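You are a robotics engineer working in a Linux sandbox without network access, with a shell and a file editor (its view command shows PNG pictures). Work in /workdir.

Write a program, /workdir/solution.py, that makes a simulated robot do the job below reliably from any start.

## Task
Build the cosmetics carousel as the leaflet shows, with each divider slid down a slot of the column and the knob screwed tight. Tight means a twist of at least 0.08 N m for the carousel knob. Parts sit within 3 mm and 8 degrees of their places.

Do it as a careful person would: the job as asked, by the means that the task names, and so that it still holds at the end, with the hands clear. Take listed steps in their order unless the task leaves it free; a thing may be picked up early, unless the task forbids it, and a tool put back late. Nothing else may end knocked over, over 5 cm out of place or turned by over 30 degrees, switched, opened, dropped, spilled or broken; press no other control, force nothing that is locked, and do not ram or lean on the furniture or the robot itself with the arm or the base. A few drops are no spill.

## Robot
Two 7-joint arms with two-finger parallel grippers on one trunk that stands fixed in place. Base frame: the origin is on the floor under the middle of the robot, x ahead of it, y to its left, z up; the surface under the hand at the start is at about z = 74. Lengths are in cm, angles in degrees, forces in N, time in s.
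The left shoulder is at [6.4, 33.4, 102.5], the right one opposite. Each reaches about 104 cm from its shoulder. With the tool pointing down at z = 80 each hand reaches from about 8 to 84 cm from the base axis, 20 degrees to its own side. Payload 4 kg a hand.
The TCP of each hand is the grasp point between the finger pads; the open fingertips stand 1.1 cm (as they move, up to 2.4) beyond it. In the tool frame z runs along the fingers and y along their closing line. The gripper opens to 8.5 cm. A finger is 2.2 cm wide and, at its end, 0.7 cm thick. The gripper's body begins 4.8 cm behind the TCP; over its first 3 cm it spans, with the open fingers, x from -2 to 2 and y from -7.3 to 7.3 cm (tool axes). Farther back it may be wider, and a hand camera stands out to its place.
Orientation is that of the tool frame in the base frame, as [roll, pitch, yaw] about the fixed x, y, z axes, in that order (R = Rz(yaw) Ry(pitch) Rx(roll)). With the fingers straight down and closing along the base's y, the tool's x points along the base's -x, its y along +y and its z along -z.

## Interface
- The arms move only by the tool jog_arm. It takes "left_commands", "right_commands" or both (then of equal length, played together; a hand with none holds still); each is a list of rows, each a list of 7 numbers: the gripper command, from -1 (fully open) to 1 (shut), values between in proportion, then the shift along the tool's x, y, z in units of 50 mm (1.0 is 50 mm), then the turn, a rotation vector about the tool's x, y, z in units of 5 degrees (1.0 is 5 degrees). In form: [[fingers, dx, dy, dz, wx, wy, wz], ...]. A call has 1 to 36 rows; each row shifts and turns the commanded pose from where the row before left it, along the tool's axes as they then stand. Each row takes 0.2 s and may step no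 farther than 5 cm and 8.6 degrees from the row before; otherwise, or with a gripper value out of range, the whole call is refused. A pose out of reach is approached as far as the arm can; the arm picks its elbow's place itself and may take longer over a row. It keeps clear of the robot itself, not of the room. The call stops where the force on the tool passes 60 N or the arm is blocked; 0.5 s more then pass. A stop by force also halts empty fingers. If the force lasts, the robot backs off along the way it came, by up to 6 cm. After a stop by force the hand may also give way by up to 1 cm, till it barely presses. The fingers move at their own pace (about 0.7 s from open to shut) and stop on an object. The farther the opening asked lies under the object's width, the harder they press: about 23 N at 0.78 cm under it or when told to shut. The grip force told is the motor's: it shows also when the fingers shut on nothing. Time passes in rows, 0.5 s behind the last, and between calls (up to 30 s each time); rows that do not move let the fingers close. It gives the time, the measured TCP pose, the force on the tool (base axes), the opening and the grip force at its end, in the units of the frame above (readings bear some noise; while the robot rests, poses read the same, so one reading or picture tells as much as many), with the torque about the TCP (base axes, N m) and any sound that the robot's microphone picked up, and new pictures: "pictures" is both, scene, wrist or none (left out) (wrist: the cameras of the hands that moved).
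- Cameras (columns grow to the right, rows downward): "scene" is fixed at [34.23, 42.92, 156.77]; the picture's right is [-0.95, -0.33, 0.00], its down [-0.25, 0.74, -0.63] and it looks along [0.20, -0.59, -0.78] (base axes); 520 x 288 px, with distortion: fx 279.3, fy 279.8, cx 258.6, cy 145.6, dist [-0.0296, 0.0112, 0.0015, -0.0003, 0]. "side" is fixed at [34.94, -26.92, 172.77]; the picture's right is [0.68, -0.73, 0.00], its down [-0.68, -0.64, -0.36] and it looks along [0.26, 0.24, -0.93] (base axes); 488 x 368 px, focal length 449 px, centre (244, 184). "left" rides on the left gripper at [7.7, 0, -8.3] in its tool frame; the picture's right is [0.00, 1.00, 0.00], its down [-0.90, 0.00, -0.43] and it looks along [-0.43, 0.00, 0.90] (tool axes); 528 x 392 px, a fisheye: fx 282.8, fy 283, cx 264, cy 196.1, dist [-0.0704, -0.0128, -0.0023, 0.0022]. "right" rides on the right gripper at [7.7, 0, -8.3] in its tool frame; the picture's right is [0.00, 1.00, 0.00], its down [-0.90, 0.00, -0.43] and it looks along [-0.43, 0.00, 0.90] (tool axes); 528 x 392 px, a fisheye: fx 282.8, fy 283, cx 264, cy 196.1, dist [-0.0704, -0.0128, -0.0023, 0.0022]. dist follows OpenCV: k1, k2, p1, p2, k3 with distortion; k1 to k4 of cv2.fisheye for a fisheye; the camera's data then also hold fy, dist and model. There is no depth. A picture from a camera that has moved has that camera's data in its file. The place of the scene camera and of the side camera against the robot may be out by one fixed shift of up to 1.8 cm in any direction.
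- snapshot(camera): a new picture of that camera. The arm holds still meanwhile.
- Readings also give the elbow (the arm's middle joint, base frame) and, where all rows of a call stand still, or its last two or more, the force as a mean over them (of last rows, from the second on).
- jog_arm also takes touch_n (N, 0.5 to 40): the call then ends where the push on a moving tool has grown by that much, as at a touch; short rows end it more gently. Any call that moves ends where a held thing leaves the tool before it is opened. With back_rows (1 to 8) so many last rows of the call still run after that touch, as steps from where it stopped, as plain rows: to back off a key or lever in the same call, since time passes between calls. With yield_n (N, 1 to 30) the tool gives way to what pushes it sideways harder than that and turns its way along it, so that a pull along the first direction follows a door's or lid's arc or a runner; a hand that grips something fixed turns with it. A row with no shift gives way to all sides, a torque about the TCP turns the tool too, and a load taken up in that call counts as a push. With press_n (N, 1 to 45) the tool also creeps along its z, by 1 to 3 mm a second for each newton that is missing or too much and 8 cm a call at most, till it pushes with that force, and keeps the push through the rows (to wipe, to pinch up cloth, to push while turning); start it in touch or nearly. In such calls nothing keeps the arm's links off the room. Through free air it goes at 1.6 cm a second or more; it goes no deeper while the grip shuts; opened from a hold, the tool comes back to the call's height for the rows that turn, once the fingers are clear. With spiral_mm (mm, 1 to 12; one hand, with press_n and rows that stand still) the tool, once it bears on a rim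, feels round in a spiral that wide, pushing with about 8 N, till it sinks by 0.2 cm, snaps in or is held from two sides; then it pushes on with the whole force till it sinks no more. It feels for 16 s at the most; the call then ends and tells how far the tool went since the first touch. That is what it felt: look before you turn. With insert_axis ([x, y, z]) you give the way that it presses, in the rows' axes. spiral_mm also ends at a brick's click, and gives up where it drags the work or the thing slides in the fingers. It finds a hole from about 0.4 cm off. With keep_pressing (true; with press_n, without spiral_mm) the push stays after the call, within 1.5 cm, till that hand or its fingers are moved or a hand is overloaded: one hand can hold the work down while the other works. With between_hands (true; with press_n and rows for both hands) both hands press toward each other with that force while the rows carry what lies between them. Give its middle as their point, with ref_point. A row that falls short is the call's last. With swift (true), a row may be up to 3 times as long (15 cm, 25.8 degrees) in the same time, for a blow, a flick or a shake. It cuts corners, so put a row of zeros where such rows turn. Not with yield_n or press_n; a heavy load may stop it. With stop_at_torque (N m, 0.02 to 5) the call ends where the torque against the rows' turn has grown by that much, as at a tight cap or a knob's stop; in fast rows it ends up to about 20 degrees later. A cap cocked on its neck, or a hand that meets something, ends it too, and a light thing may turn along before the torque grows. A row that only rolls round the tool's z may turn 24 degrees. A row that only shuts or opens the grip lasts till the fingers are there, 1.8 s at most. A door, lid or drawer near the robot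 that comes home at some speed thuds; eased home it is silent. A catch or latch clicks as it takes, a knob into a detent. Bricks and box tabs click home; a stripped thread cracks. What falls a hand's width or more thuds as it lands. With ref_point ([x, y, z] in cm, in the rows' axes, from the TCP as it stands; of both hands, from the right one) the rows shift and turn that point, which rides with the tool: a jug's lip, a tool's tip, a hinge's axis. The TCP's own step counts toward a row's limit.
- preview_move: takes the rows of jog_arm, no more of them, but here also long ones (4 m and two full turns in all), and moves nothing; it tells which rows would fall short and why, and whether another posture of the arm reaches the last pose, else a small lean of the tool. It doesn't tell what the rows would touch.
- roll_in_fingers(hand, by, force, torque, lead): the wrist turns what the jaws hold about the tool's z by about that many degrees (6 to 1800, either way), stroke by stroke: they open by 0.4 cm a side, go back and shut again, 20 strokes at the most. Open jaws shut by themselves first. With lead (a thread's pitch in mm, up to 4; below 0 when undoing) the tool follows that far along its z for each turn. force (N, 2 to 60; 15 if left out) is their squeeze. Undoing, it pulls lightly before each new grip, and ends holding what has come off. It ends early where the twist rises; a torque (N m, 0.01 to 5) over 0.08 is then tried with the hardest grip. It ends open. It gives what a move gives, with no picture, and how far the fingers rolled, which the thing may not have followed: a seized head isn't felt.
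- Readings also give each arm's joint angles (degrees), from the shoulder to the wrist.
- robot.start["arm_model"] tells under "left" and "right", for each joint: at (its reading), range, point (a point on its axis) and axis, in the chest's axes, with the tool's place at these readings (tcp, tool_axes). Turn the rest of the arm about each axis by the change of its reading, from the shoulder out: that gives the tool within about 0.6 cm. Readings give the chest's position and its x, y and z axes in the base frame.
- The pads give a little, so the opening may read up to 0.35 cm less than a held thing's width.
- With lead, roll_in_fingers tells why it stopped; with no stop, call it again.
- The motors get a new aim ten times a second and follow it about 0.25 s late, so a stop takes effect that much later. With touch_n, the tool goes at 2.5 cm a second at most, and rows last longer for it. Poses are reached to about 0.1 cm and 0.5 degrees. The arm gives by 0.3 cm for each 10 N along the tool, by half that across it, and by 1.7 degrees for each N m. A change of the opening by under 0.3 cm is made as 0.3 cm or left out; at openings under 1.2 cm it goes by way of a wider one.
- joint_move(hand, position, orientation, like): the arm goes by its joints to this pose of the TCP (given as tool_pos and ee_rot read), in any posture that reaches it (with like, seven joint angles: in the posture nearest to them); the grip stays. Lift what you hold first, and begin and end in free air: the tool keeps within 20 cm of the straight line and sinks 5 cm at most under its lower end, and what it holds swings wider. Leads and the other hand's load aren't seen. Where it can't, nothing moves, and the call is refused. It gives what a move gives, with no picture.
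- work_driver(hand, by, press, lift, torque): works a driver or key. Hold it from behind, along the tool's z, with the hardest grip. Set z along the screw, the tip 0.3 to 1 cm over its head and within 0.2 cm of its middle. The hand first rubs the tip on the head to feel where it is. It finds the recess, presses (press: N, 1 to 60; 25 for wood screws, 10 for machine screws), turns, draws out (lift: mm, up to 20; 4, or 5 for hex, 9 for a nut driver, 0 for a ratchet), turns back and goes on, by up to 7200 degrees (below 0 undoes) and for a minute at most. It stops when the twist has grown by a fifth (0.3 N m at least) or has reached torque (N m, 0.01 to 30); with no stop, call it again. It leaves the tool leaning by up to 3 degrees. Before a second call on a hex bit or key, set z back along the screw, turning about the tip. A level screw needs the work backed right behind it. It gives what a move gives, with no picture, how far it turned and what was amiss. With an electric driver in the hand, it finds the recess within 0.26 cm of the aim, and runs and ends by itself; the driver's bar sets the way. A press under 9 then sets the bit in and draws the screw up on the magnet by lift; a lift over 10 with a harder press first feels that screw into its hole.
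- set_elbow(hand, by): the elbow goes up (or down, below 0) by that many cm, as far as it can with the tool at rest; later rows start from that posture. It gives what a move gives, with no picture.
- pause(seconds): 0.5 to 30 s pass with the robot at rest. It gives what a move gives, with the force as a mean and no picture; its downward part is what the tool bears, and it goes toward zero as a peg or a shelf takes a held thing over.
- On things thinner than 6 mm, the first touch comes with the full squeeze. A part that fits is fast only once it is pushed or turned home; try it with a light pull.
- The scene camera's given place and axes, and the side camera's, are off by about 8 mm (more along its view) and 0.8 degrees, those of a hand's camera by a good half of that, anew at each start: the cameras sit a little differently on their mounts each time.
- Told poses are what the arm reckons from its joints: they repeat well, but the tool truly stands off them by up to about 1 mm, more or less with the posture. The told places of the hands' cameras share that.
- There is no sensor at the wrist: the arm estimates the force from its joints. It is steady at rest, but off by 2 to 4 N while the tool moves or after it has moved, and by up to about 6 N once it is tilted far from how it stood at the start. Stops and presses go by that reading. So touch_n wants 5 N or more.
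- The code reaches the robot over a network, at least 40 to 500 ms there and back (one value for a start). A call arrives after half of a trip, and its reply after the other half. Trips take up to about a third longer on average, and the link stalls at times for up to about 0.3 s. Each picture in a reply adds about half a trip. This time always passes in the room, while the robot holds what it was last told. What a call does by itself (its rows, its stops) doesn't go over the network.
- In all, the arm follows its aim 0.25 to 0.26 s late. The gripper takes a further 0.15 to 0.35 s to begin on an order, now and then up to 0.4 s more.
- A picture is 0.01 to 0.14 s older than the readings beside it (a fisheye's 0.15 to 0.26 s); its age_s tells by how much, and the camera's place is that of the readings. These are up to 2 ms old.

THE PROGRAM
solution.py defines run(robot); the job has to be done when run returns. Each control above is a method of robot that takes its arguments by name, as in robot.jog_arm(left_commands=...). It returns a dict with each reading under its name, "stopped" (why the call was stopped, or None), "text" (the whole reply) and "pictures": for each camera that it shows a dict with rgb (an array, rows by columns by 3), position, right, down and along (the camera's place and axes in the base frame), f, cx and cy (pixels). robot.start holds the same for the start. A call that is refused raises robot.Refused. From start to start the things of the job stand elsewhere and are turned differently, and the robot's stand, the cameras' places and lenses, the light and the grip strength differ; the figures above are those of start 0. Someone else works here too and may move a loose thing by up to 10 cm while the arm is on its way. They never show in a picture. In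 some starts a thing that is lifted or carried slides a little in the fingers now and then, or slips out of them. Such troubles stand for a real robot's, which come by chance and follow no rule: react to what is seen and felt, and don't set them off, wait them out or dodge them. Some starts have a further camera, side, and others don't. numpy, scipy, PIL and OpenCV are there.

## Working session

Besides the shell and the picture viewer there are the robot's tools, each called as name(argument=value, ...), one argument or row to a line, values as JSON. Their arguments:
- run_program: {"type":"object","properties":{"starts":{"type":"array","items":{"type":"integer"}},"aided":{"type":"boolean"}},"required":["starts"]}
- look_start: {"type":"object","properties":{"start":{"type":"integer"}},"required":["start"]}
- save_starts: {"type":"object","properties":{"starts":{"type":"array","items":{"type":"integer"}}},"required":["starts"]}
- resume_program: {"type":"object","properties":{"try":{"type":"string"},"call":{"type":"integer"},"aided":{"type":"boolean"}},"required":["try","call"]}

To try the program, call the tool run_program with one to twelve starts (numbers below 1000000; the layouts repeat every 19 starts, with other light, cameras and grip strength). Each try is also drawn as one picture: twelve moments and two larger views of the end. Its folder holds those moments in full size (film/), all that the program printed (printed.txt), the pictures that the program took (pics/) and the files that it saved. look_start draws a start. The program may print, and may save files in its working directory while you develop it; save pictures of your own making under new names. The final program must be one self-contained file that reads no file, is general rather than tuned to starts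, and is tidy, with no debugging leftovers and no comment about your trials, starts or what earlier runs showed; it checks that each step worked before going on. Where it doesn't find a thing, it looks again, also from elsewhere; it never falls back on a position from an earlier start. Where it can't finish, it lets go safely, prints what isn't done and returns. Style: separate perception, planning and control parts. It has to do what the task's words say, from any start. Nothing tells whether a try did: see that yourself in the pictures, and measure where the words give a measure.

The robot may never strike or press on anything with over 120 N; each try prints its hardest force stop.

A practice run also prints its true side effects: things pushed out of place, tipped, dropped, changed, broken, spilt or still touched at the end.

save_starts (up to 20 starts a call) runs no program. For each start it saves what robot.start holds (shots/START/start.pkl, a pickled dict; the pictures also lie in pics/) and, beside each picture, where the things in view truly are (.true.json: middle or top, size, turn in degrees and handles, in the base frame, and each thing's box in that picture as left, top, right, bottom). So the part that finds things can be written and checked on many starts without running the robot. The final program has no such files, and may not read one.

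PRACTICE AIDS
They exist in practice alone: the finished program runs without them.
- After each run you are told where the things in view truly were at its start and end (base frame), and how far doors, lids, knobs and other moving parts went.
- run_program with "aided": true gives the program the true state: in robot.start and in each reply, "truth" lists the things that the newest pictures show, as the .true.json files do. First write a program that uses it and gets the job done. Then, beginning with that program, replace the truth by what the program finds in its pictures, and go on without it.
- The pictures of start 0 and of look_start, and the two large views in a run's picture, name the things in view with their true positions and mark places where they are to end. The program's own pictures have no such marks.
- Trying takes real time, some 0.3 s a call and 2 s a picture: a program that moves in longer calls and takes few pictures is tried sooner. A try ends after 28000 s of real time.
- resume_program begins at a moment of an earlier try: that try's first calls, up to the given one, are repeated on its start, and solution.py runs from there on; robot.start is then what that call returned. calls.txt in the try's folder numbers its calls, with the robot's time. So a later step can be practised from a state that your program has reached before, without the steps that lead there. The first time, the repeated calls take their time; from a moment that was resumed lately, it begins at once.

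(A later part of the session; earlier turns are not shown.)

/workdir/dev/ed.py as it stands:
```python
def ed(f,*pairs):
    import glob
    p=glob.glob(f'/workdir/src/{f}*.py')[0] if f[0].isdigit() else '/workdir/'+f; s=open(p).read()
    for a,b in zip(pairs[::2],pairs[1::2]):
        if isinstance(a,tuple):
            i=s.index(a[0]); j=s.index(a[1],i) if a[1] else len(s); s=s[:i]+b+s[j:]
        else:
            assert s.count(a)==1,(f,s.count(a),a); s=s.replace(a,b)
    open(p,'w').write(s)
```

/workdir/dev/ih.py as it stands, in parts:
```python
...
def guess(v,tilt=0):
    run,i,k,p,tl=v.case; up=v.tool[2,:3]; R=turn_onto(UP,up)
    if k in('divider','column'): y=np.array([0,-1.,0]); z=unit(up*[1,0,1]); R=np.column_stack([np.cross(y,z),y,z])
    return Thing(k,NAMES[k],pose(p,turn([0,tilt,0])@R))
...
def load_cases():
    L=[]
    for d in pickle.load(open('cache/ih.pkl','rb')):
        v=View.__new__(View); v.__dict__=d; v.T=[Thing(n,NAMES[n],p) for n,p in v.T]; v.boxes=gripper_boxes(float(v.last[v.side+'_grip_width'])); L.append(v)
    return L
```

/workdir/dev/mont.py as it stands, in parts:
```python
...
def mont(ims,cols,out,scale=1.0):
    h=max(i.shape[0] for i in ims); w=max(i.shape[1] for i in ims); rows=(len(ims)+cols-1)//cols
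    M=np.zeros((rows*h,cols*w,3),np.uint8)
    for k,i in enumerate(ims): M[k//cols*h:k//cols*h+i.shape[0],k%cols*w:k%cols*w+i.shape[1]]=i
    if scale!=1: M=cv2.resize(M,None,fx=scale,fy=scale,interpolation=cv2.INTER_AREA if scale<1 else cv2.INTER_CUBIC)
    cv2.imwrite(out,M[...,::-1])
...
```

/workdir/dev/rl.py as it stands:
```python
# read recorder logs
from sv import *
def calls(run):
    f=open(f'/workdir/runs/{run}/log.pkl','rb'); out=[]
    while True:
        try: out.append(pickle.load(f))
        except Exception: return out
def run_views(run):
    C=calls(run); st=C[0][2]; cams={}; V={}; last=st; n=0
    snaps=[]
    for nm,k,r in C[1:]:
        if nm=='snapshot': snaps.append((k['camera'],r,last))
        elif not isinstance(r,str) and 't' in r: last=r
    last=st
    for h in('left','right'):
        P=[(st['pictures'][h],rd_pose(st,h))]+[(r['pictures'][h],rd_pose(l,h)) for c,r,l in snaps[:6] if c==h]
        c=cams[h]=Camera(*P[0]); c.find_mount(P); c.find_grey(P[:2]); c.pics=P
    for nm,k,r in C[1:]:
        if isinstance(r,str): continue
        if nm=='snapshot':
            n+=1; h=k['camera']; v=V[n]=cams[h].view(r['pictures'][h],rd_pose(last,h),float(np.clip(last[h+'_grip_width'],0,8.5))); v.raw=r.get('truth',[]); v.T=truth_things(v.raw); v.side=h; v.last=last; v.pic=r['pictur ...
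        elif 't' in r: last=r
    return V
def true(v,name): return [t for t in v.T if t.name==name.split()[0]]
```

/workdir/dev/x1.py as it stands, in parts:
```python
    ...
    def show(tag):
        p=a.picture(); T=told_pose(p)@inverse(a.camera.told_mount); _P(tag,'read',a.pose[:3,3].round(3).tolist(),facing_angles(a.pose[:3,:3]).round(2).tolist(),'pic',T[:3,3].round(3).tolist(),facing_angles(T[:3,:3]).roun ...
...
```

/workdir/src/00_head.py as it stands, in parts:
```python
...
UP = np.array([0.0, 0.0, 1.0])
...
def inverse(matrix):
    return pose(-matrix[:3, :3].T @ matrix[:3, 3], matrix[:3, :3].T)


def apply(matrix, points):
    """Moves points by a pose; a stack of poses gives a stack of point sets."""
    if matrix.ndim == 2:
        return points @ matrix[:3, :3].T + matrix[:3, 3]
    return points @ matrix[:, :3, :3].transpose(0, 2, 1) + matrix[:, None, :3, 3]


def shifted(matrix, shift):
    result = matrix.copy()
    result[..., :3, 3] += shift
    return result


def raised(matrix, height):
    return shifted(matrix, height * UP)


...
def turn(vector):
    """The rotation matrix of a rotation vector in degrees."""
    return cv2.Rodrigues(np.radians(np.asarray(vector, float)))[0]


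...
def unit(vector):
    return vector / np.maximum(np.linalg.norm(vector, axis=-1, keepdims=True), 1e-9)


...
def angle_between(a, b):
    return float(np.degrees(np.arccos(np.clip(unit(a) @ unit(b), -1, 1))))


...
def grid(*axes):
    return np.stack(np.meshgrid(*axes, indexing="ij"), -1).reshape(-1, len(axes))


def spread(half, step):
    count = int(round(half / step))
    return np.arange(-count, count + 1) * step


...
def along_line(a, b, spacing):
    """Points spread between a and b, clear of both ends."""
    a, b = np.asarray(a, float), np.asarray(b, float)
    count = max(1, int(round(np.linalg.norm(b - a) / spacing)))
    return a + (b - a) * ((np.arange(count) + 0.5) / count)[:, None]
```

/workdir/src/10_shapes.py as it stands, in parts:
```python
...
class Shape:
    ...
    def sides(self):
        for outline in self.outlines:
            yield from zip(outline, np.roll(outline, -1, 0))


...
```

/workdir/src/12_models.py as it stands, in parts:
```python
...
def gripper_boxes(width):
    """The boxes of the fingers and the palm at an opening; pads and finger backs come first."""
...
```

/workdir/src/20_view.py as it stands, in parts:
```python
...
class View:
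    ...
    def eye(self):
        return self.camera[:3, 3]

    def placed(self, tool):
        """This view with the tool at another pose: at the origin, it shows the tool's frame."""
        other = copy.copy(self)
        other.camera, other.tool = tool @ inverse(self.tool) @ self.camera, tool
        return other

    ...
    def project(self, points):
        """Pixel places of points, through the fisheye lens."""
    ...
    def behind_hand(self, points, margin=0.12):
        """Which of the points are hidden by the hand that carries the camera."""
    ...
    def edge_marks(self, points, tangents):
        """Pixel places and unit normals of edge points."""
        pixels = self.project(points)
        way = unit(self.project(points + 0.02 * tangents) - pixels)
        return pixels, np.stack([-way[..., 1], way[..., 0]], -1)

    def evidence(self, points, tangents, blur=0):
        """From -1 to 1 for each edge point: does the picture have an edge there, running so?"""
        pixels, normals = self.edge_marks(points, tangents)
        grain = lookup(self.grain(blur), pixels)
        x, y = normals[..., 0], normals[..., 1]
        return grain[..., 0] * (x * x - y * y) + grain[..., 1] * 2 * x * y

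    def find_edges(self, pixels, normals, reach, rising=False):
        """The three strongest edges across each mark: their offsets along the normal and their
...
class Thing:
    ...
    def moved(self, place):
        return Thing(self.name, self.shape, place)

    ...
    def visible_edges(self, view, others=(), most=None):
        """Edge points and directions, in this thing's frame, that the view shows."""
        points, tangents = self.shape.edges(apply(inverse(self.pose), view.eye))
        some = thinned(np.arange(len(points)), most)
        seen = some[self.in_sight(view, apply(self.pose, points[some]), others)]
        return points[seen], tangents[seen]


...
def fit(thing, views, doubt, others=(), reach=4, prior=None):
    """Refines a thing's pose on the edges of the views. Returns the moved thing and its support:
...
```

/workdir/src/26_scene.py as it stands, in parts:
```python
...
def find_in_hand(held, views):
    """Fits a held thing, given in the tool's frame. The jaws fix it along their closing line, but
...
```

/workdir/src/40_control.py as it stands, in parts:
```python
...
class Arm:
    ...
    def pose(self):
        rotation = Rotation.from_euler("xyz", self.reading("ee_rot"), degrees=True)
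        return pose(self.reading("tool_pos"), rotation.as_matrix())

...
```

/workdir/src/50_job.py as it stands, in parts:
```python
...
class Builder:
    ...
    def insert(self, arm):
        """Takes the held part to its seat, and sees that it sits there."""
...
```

View /workdir/v/a.png

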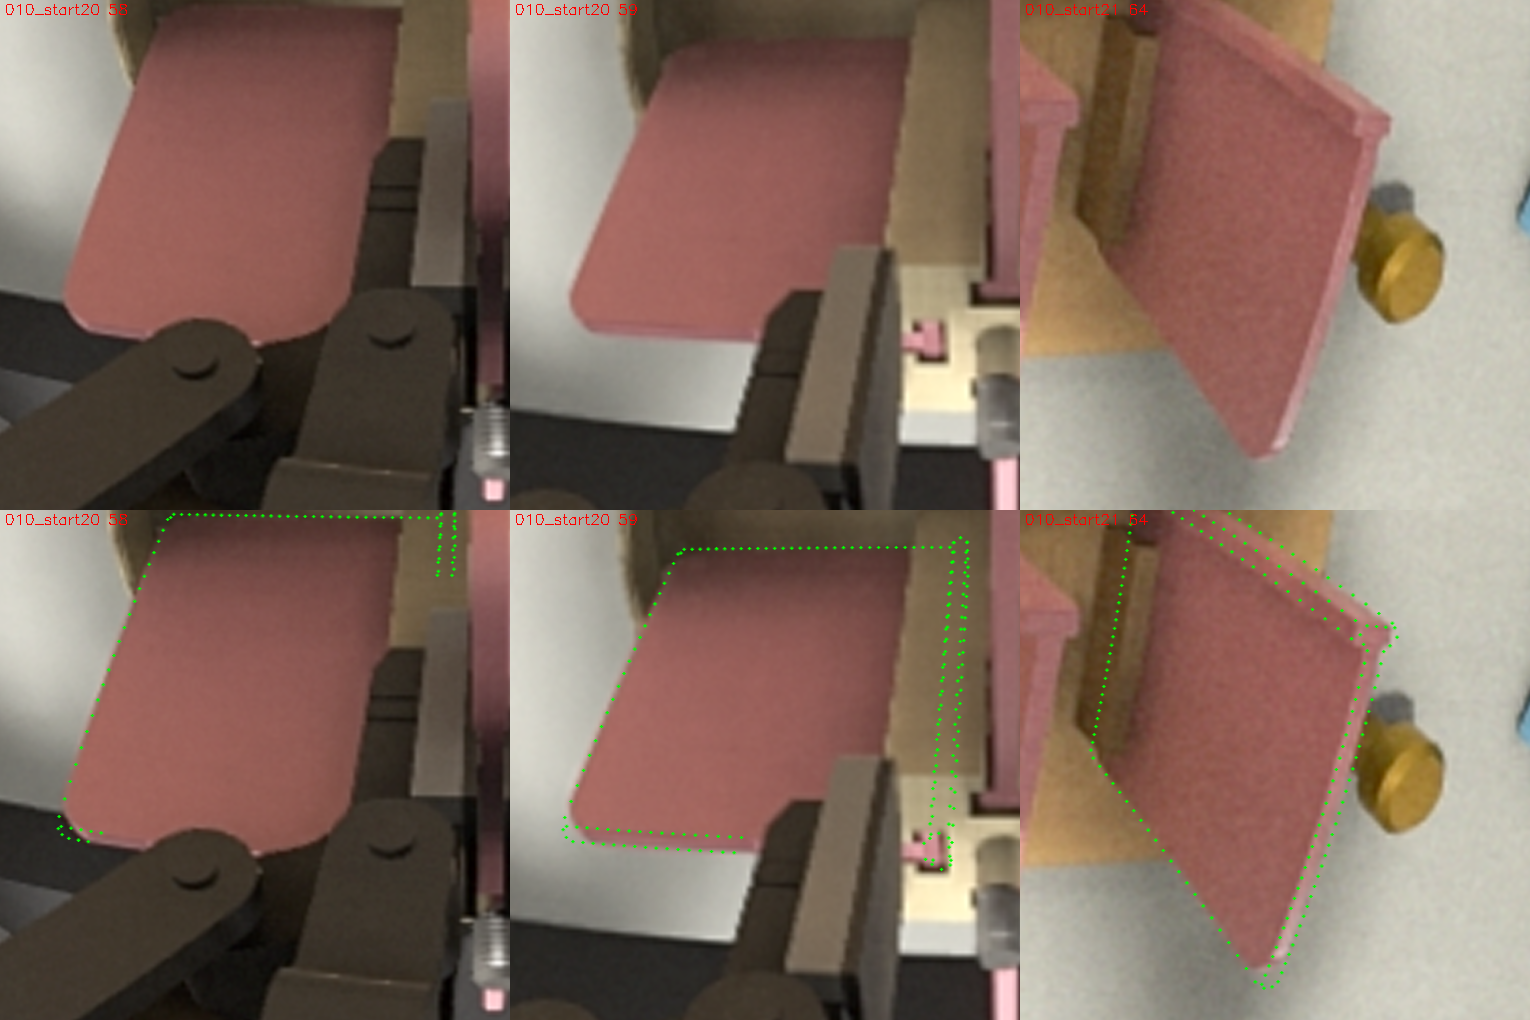

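```bash
cd /workdir; cat > /tmp/e.py <<'E'
import sys; sys.path.insert(0,'/workdir/dev')
from ed import ed
ed('10','''        top, lines = height / 2, []
        for a, b in self.sides():
            lines += [((*a, z), (*b, z), spacing / 2) for z in (-top, top)]
        lines += [((*a, -top), (*a, top), spacing) for a in self.outlines[0]]
        runs = [along_line(*line) for line in lines]
        self.points = np.vstack(runs)
        self.tangents = np.vstack([np.tile(unit(np.subtract(b, a)), (len(run), 1))
                                   for (a, b, _), run in zip(lines, runs)])
''','''        top = height / 2
        lines = np.array([((*a, z), (*b, z)) for a, b in self.sides() for z in (-top, top)]
                         + [((*a, -top), (*a, top)) for a in self.outlines[0]])
        lengths = np.linalg.norm(lines[:, 1] - lines[:, 0], axis=1)
        runs = [along_line(*line, step) for line, step in zip(lines, spacing * np.sqrt(lengths / lengths.max()))]
        self.points = np.vstack(runs)
        self.tangents = np.repeat(unit(lines[:, 1] - lines[:, 0]), [len(run) for run in runs], axis=0)
''','"""Outlines in x and y that are drawn out along z."""','"""Outlines in x and y that are drawn out along z. Short edges get denser points than long ones."""',
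'''        return self.points, self.tangents

''','''        return self.points, self.tangents


class Plate(Drawn):
    """A drawn shape whose two corners at the low end of x are rounded."""

    def __init__(self, outline, height, corner, colour, spacing):
        self.corner = corner
        super().__init__([outline], height, colour, spacing)
        outward = self.outward(self.points)
        cut = outward[:, 0] * outward[:, 2] != 0
        self.points[cut] += corner * unit(outward[cut]) - outward[cut]
        bent = cut & (self.tangents[:, 1] == 0)
        self.tangents[bent] = np.cross(Y, unit(outward[bent]))

    def outward(self, points):
        """The way to points from the plate's core, which ends at the middles of its corners."""
        x, _, z = self.half - self.corner
        return points - np.clip(points, (-x, -np.inf, -z), (np.inf, np.inf, z))

    def distance(self, points):
        return np.maximum(super().distance(points), np.linalg.norm(self.outward(points), axis=-1) - self.corner)

''')
ed('00','UP = np.array([0.0, 0.0, 1.0])','X, Y, UP = np.eye(3)')
ed('32','X, Y = np.eye(3)[:2]\n','')
ed('12',('DIVIDER = Drawn','SMALL_DISH'),'''DIVIDER = Plate([(-3.4, -0.2), (3.1, -0.2), (3.1, -0.45), (3.4, -0.45), (3.4, 0.45), (3.1, 0.45),
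                 (3.1, 0.2), (-3.4, 0.2)], 8.9, 0.52, "pink", 0.4)
''','0.9, "wood", 1.5, 0.1)','0.9, "wood", 0.9, 0.1)','41.5, "paper", 1.5','41.5, "paper", 1.2')
ed('20','''        self.boxes, self.held = gripper_boxes(width), None''','''        self.boxes, self.held, self.margin = gripper_boxes(width), None, 0.12''',
'''    def placed(self, tool):
        """This view with the tool at another pose: at the origin, it shows the tool's frame."""
        other = copy.copy(self)
        other.camera, other.tool = tool @ inverse(self.tool) @ self.camera, tool
        return other
''','''    def in_tool_frame(self):
        """This view with the tool at the origin, for looking at what lies between the fingers."""
        other = copy.copy(self)
        other.camera, other.tool, other.margin = inverse(self.tool) @ self.camera, np.eye(4), -0.06
        return other
''','''    def behind_hand(self, points, margin=0.12):
        """Which of the points are hidden by the hand that carries the camera."""
        to_tool = inverse(self.tool)
''','''    def behind_hand(self, points, extra=0.0):
        """Which of the points are hidden by the hand that carries the camera."""
        to_tool, margin = inverse(self.tool), self.margin + extra
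''')
ed('32','view.behind_hand(seeming, 0.4)','view.behind_hand(seeming, 0.3)')
ed('26',('def find_in_hand',None),'''def find_in_hand(held, views, others=()):
    """Fits a held thing, given in the tool's frame. The jaws fix it along their closing line, but
    it may have slid or swung between them. Returns it with its support."""
    others = [other.moved(inverse(views[-1].tool) @ other.pose) for other in others]
    views = [view.in_tool_frame() for view in views]
    doubt = np.array([0.3, 0.04, 0.3, 0.7, 3.0, 0.7])

    def refined(thing):
        for reach in (5, 3):
            thing, support = fit(thing, views, doubt, others, reach)
        return thing, support

    best, support = refined(held)
    slides = grid(spread(1.2, 0.15), [0], np.arange(-0.9, 3.4, 0.15))
    rough = []
    for angle in spread(30, 3):
        swung = held.moved(pose(PADS, turn(angle * Y)) @ pose(-PADS) @ held.pose)
        places, score = shifted(np.tile(swung.pose, (len(slides), 1, 1)), slides), 0
        points, tangents = swung.moved(raised(swung.pose, 1)).visible_edges(views[-1], others, 400)
        for view in views:
            score = score + view.evidence(apply(places, points), tangents @ swung.pose[:3, :3].T, 2).sum(1)
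        rough.append((score.max() / (len(points) + 30), places[score.argmax()]))
    for _, place in sorted(rough, key=lambda entry: -entry[0])[:4]:
        other, backing = refined(held.moved(place))
        if backing > support + 0.03:
            best, support = other, backing
    return best, support


''')
ed('12','OPEN = 8.5\n','OPEN = 8.5\nPADS = 1.2 * UP\n')
E
python3 /tmp/e.py; cat > dev/t14.py <<'E'
from ih import *
L=load_cases(); part=int(sys.argv[1]); kinds=sys.argv[2].split(','); rng=np.random.default_rng(0)
TIP={'divider':(3.25,0,-4.45),'column':(0,0,-4.5),'knob':(0,0,-1.5)}
pairs=[(a,b) for a,b in zip(L,L[1:]) if a.case[0]==b.case[0] and b.case[1]==a.case[1]+1 and a.case[2] in kinds and np.linalg.norm(a.case[3]-b.case[3])<.2 and abs(a.tool[2,3]-b.tool[2,3])<.5]
for a,b in pairs[part::2][:12]:
    k=a.case[2]; tip=np.array(TIP.get(k,(0,0,0)),float); t0=time.time(); tl=a.case[4] if k in TIP else 0; us=[x.in_tool_frame() for x in(a,b)]; D=[.3,.04,.3,.7,3,.7]
    ref,s=max((fit(fit(guess(a,sg*tl),us,D)[0],us,D) for sg in(1,-1)),key=lambda e:e[1]); g=guess(a,tl if angle_between(guess(a,tl).axis,ref.axis)<angle_between(guess(a,-tl).axis,ref.axis) else -tl)
    o=f"{a.case[0][-2:]} {a.case[1]} {k[:3]} t{tl} s{s:.2f} d{(ref.position-(a.case[3]+b.case[3])/2).round(2)} tip{(apply(ref.pose,tip)-apply(g.pose,tip)).round(2)} a{angle_between(ref.axis,g.axis):.1f} |"
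    for sl,an in(((0,0,0),0),((.2,0,-.5),3),((-.5,0,-2.5),-9),((.6,0,-1),16)):
        h,s2=find_in_hand(g.moved(shifted(pose(PADS,turn(an*Y))@pose(-PADS)@g.pose,np.array(sl))),[a,b]); e=np.linalg.norm(apply(h.pose,tip)-apply(ref.pose,tip)); o+=f" {e:.2f}"+(f"({s2:.2f})" if e>.12 else '')
    print(o.replace('  ',' '),'%.1fs'%((time.time()-t0)/4),flush=True)
E
cat > dev/p3.sh <<'E'
f=$1; shift; (python3 $f 0 "$@" > /tmp/a1 2>&1 & python3 $f 1 "$@" > /tmp/a2 2>&1; wait); cat /tmp/a1 /tmp/a2
E
export OMP_NUM_THREADS=1 OPENBLAS_NUM_THREADS=1; time sh dev/p3.sh dev/t14.py divider
```

```text
20 35 div t0 s0.61 d[-0.06 0.02 0.12] tip[-0.1  0.01 0.14] a0.0 | 0.00 0.21(0.60) 0.00 0.00 0.4s
20 49 div t0 s0.68 d[-0.1 -0.04 0.21] tip[-0.11 -0.04 0.19] a0.2 | 0.00 0.08 0.08 0.08 0.4s
21 43 div t0 s0.69 d[-0.17 0.  0.15] tip[-0.16 0.01 0.14] a0.3 | 0.00 0.00 0.00 0.00 0.5s
21 54 div t2 s0.65 d[-0.  0.  0.05] tip[ 0.09 -0.03 -0.06] a0.6 | 0.00 0.17(0.64) 0.17(0.64) 0.00 0.5s
21 58 div t4 s0.64 d[-0.11 -0.04 0.11] tip[-0.1 -0.05 0.13] a0.3 | 0.00 0.26(0.63) 0.18(0.60) 0.06 0.5s
21 68 div t3 s0.64 d[-0.1 -0.05 0.22] tip[-0.09 -0.05 0.25] a0.1 | 0.00 0.00 0.00 0.00 0.5s
21 74 div t6 s0.67 d[-0.16 -0.04 0.19] tip[-0.12 -0.07 0.16] a0.6 | 0.00 0.00 0.00 0.00 0.5s
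22 35 div t0 s0.59 d[-0.07 -0.04 0.09] tip[-0.  -0.03 0.06] a0.4 | 0.00 0.00 0.00 0.00 0.5s
22 48 div t4 s0.59 d[-0.16 0.03 0.23] tip[-0.14 -0.03 0.22] a0.2 | 0.00 0.00 0.01 0.00 0.5s
24 35 div t0 s0.68 d[-0.08 -0.03 0.06] tip[-0.03 0.  0.04] a0.2 | 0.00 0.00 0.00 0.00 0.6s
24 41 div t5 s0.63 d[-0.08 0.01 0.08] tip[-0.07 0.05 0.08] a0.4 | 0.00 0.00 0.00 0.00 0.6s
24 46 div t48 s0.61 d[0.03 0.01 0. ] tip[ 0.04 0.04 -0.05] a0.6 | 0.15(0.64) 0.15(0.64) 0.20(0.64) 0.15(0.64) 0.5s
20 42 div t1 s0.63 d[-0.01 0.07 0.06] tip[-0.08 0.02 0.12] a0.4 | 0.00 0.04 0.54(0.61) 0.04 0.4s
20 56 div t0 s0.15 d[-0.11 -0.12 -0.01] tip[-0.27 -0.19 0.11] a2.5 | 6.67(0.35) 3.40(0.29) 3.87(0.25) 4.04(0.25) 0.5s
21 46 div t5 s0.78 d[-0.13 -0.01 0.14] tip[-0.08 -0.04 0.09] a0.3 | 0.00 0.00 0.00 0.00 0.5s
21 55 div t4 s0.65 d[-0.11 0.01 0.14] tip[-0.06 0.04 0.09] a0.5 | 0.00 0.07 0.08 0.08 0.5s
21 65 div t0 s0.59 d[ 0.09 -0.04 0.05] tip[ 0.19 -0.08 -0.04] a1.0 | 0.38(0.58) 0.39(0.58) 0.39(0.58) 0.39(0.59) 0.5s
21 71 div t6 s0.67 d[-0.13 0.02 0.26] tip[-0.12 0.02 0.24] a0.3 | 0.00 0.00 0.00 0.00 0.5s
21 77 div t4 s0.64 d[-0.13 -0.02 0.26] tip[-0.12 -0.01 0.25] a0.1 | 0.00 0.00 0.00 0.00 0.5s
22 45 div t0 s0.57 d[-0.07 -0.03 0.13] tip[-0.07 0.01 0.1 ] a0.2 | 0.00 0.00 0.00 0.00 0.5s
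22 51 div t4 s0.58 d[-0.16 0.03 0.21] tip[-0.13 -0.02 0.21] a0.5 | 0.00 0.00 0.52(0.53) 0.00 0.5s
24 38 div t3 s0.75 d[-0.05 -0.06 0.01] tip[-0.01 -0.07 -0.03] a0.4 | 0.00 0.02 0.69(0.52) 0.00 0.6s
24 44 div t22 s0.52 d[-0.16 -0.02 0.29] tip[-0.12 -0.08 0.27] a0.4 | 0.00 0.02 0.38(0.46) 0.01 0.6s
25 35 div t0 s0.54 d[ 0.03 -0.03 -0.07] tip[ 0.13 -0.04 -0.12] a1.2 | 0.00 0.46(0.55) 0.00 0.00 0.5s
real	0m24.627s
user	0m44.243s
sys	0m4.199s
```

```bash
cd /workdir; cat > /tmp/t.py <<'E'
import sys; sys.path.insert(0,'/workdir/dev')
from ih import *
L=load_cases(); ims=[]
E={'Tbot':((3.4,0,-4.45),),'Ttop':((3.4,0,4.45),),'Tback':((3.1,.33,4.45),(3.1,-.33,4.45)),'far':((-3.4+.52*.293,0,4.45-.52*.293),)}
R={k:[] for k in E}
for v in L:
    if v.case[2]!='divider' or v.case[4]>0 or v.tool[2,3]<97 or v.case[3][0]>.5: continue
    u=v.in_tool_frame(); t=guess(v); f,s=fit(t,[u],[.001,.05,.001,.7,.01,.7]); o=f'{v.case[0][-2:]} {v.case[1]} {v.case[3].round(2)} '
    for k,ps in E.items():
        p=apply(f.pose,np.array([np.add(q,(0,d,0)) for q in ps for d in(-.06,0,.06)])); px,n=u.edge_marks(p,np.tile(Y,(len(p),1))); n*=np.sign(n[:,1:]); off,st=u.find_edges(px,n,5)
        r=np.median(off[:,0]); R[k].append(r); o+=f'{k} {r:.1f}({np.median(st[:,0]):.0f}) '
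    if len(ims)<8 and v.case[1]%2: print(o); p=apply(f.pose,np.array([[3.25,0,4.45]]))[0]; ims.append(show(u,apply(f.pose,f.visible_edges(u)[0]),380,r=22,c=u.project(p),gamma=.8))
for k in R: print(k,len(R[k]),np.median(R[k]).round(2),np.percentile(R[k],[15,85]))
mont(ims,4,'v/a.png',1)
E
python3 /tmp/t.py
```

```text
20 35 [-0.45 -0.    4.47] Tbot 0.9(23) Ttop 0.5(15) Tback 3.8(42) far -0.8(11) 
20 43 [-0.49 -0.04  4.77] Tbot 1.1(21) Ttop 1.9(16) Tback 2.4(30) far -1.0(44) 
20 49 [0.16 0.01 4.66] Tbot 1.1(24) Ttop 0.3(25) Tback 0.8(13) far -1.5(47) 
21 43 [-0.44 -0.01  4.53] Tbot 1.9(23) Ttop 2.7(15) Tback 3.5(23) far -0.4(17) 
21 65 [-0.56  0.07  4.69] Tbot 1.3(17) Ttop -0.5(12) Tback 0.3(36) far -1.4(60) 
22 35 [-0.57  0.02  4.56] Tbot -0.4(16) Ttop 1.1(16) Tback 0.9(23) far -0.6(12) 
22 45 [-0.66 -0.03  4.38] Tbot 0.7(15) Ttop 0.4(12) Tback 0.9(12) far -0.5(16) 
24 35 [-0.69 -0.02  4.62] Tbot 0.5(20) Ttop 0.4(14) Tback 2.1(9) far -0.2(26) 
Tbot 20 0.88 [0.133 1.358]
Ttop 20 0.69 [-0.216  2.069]
Tback 20 1.61 [0.258 3.527]
far 20 -0.85 [-2.069 -0.135]
```

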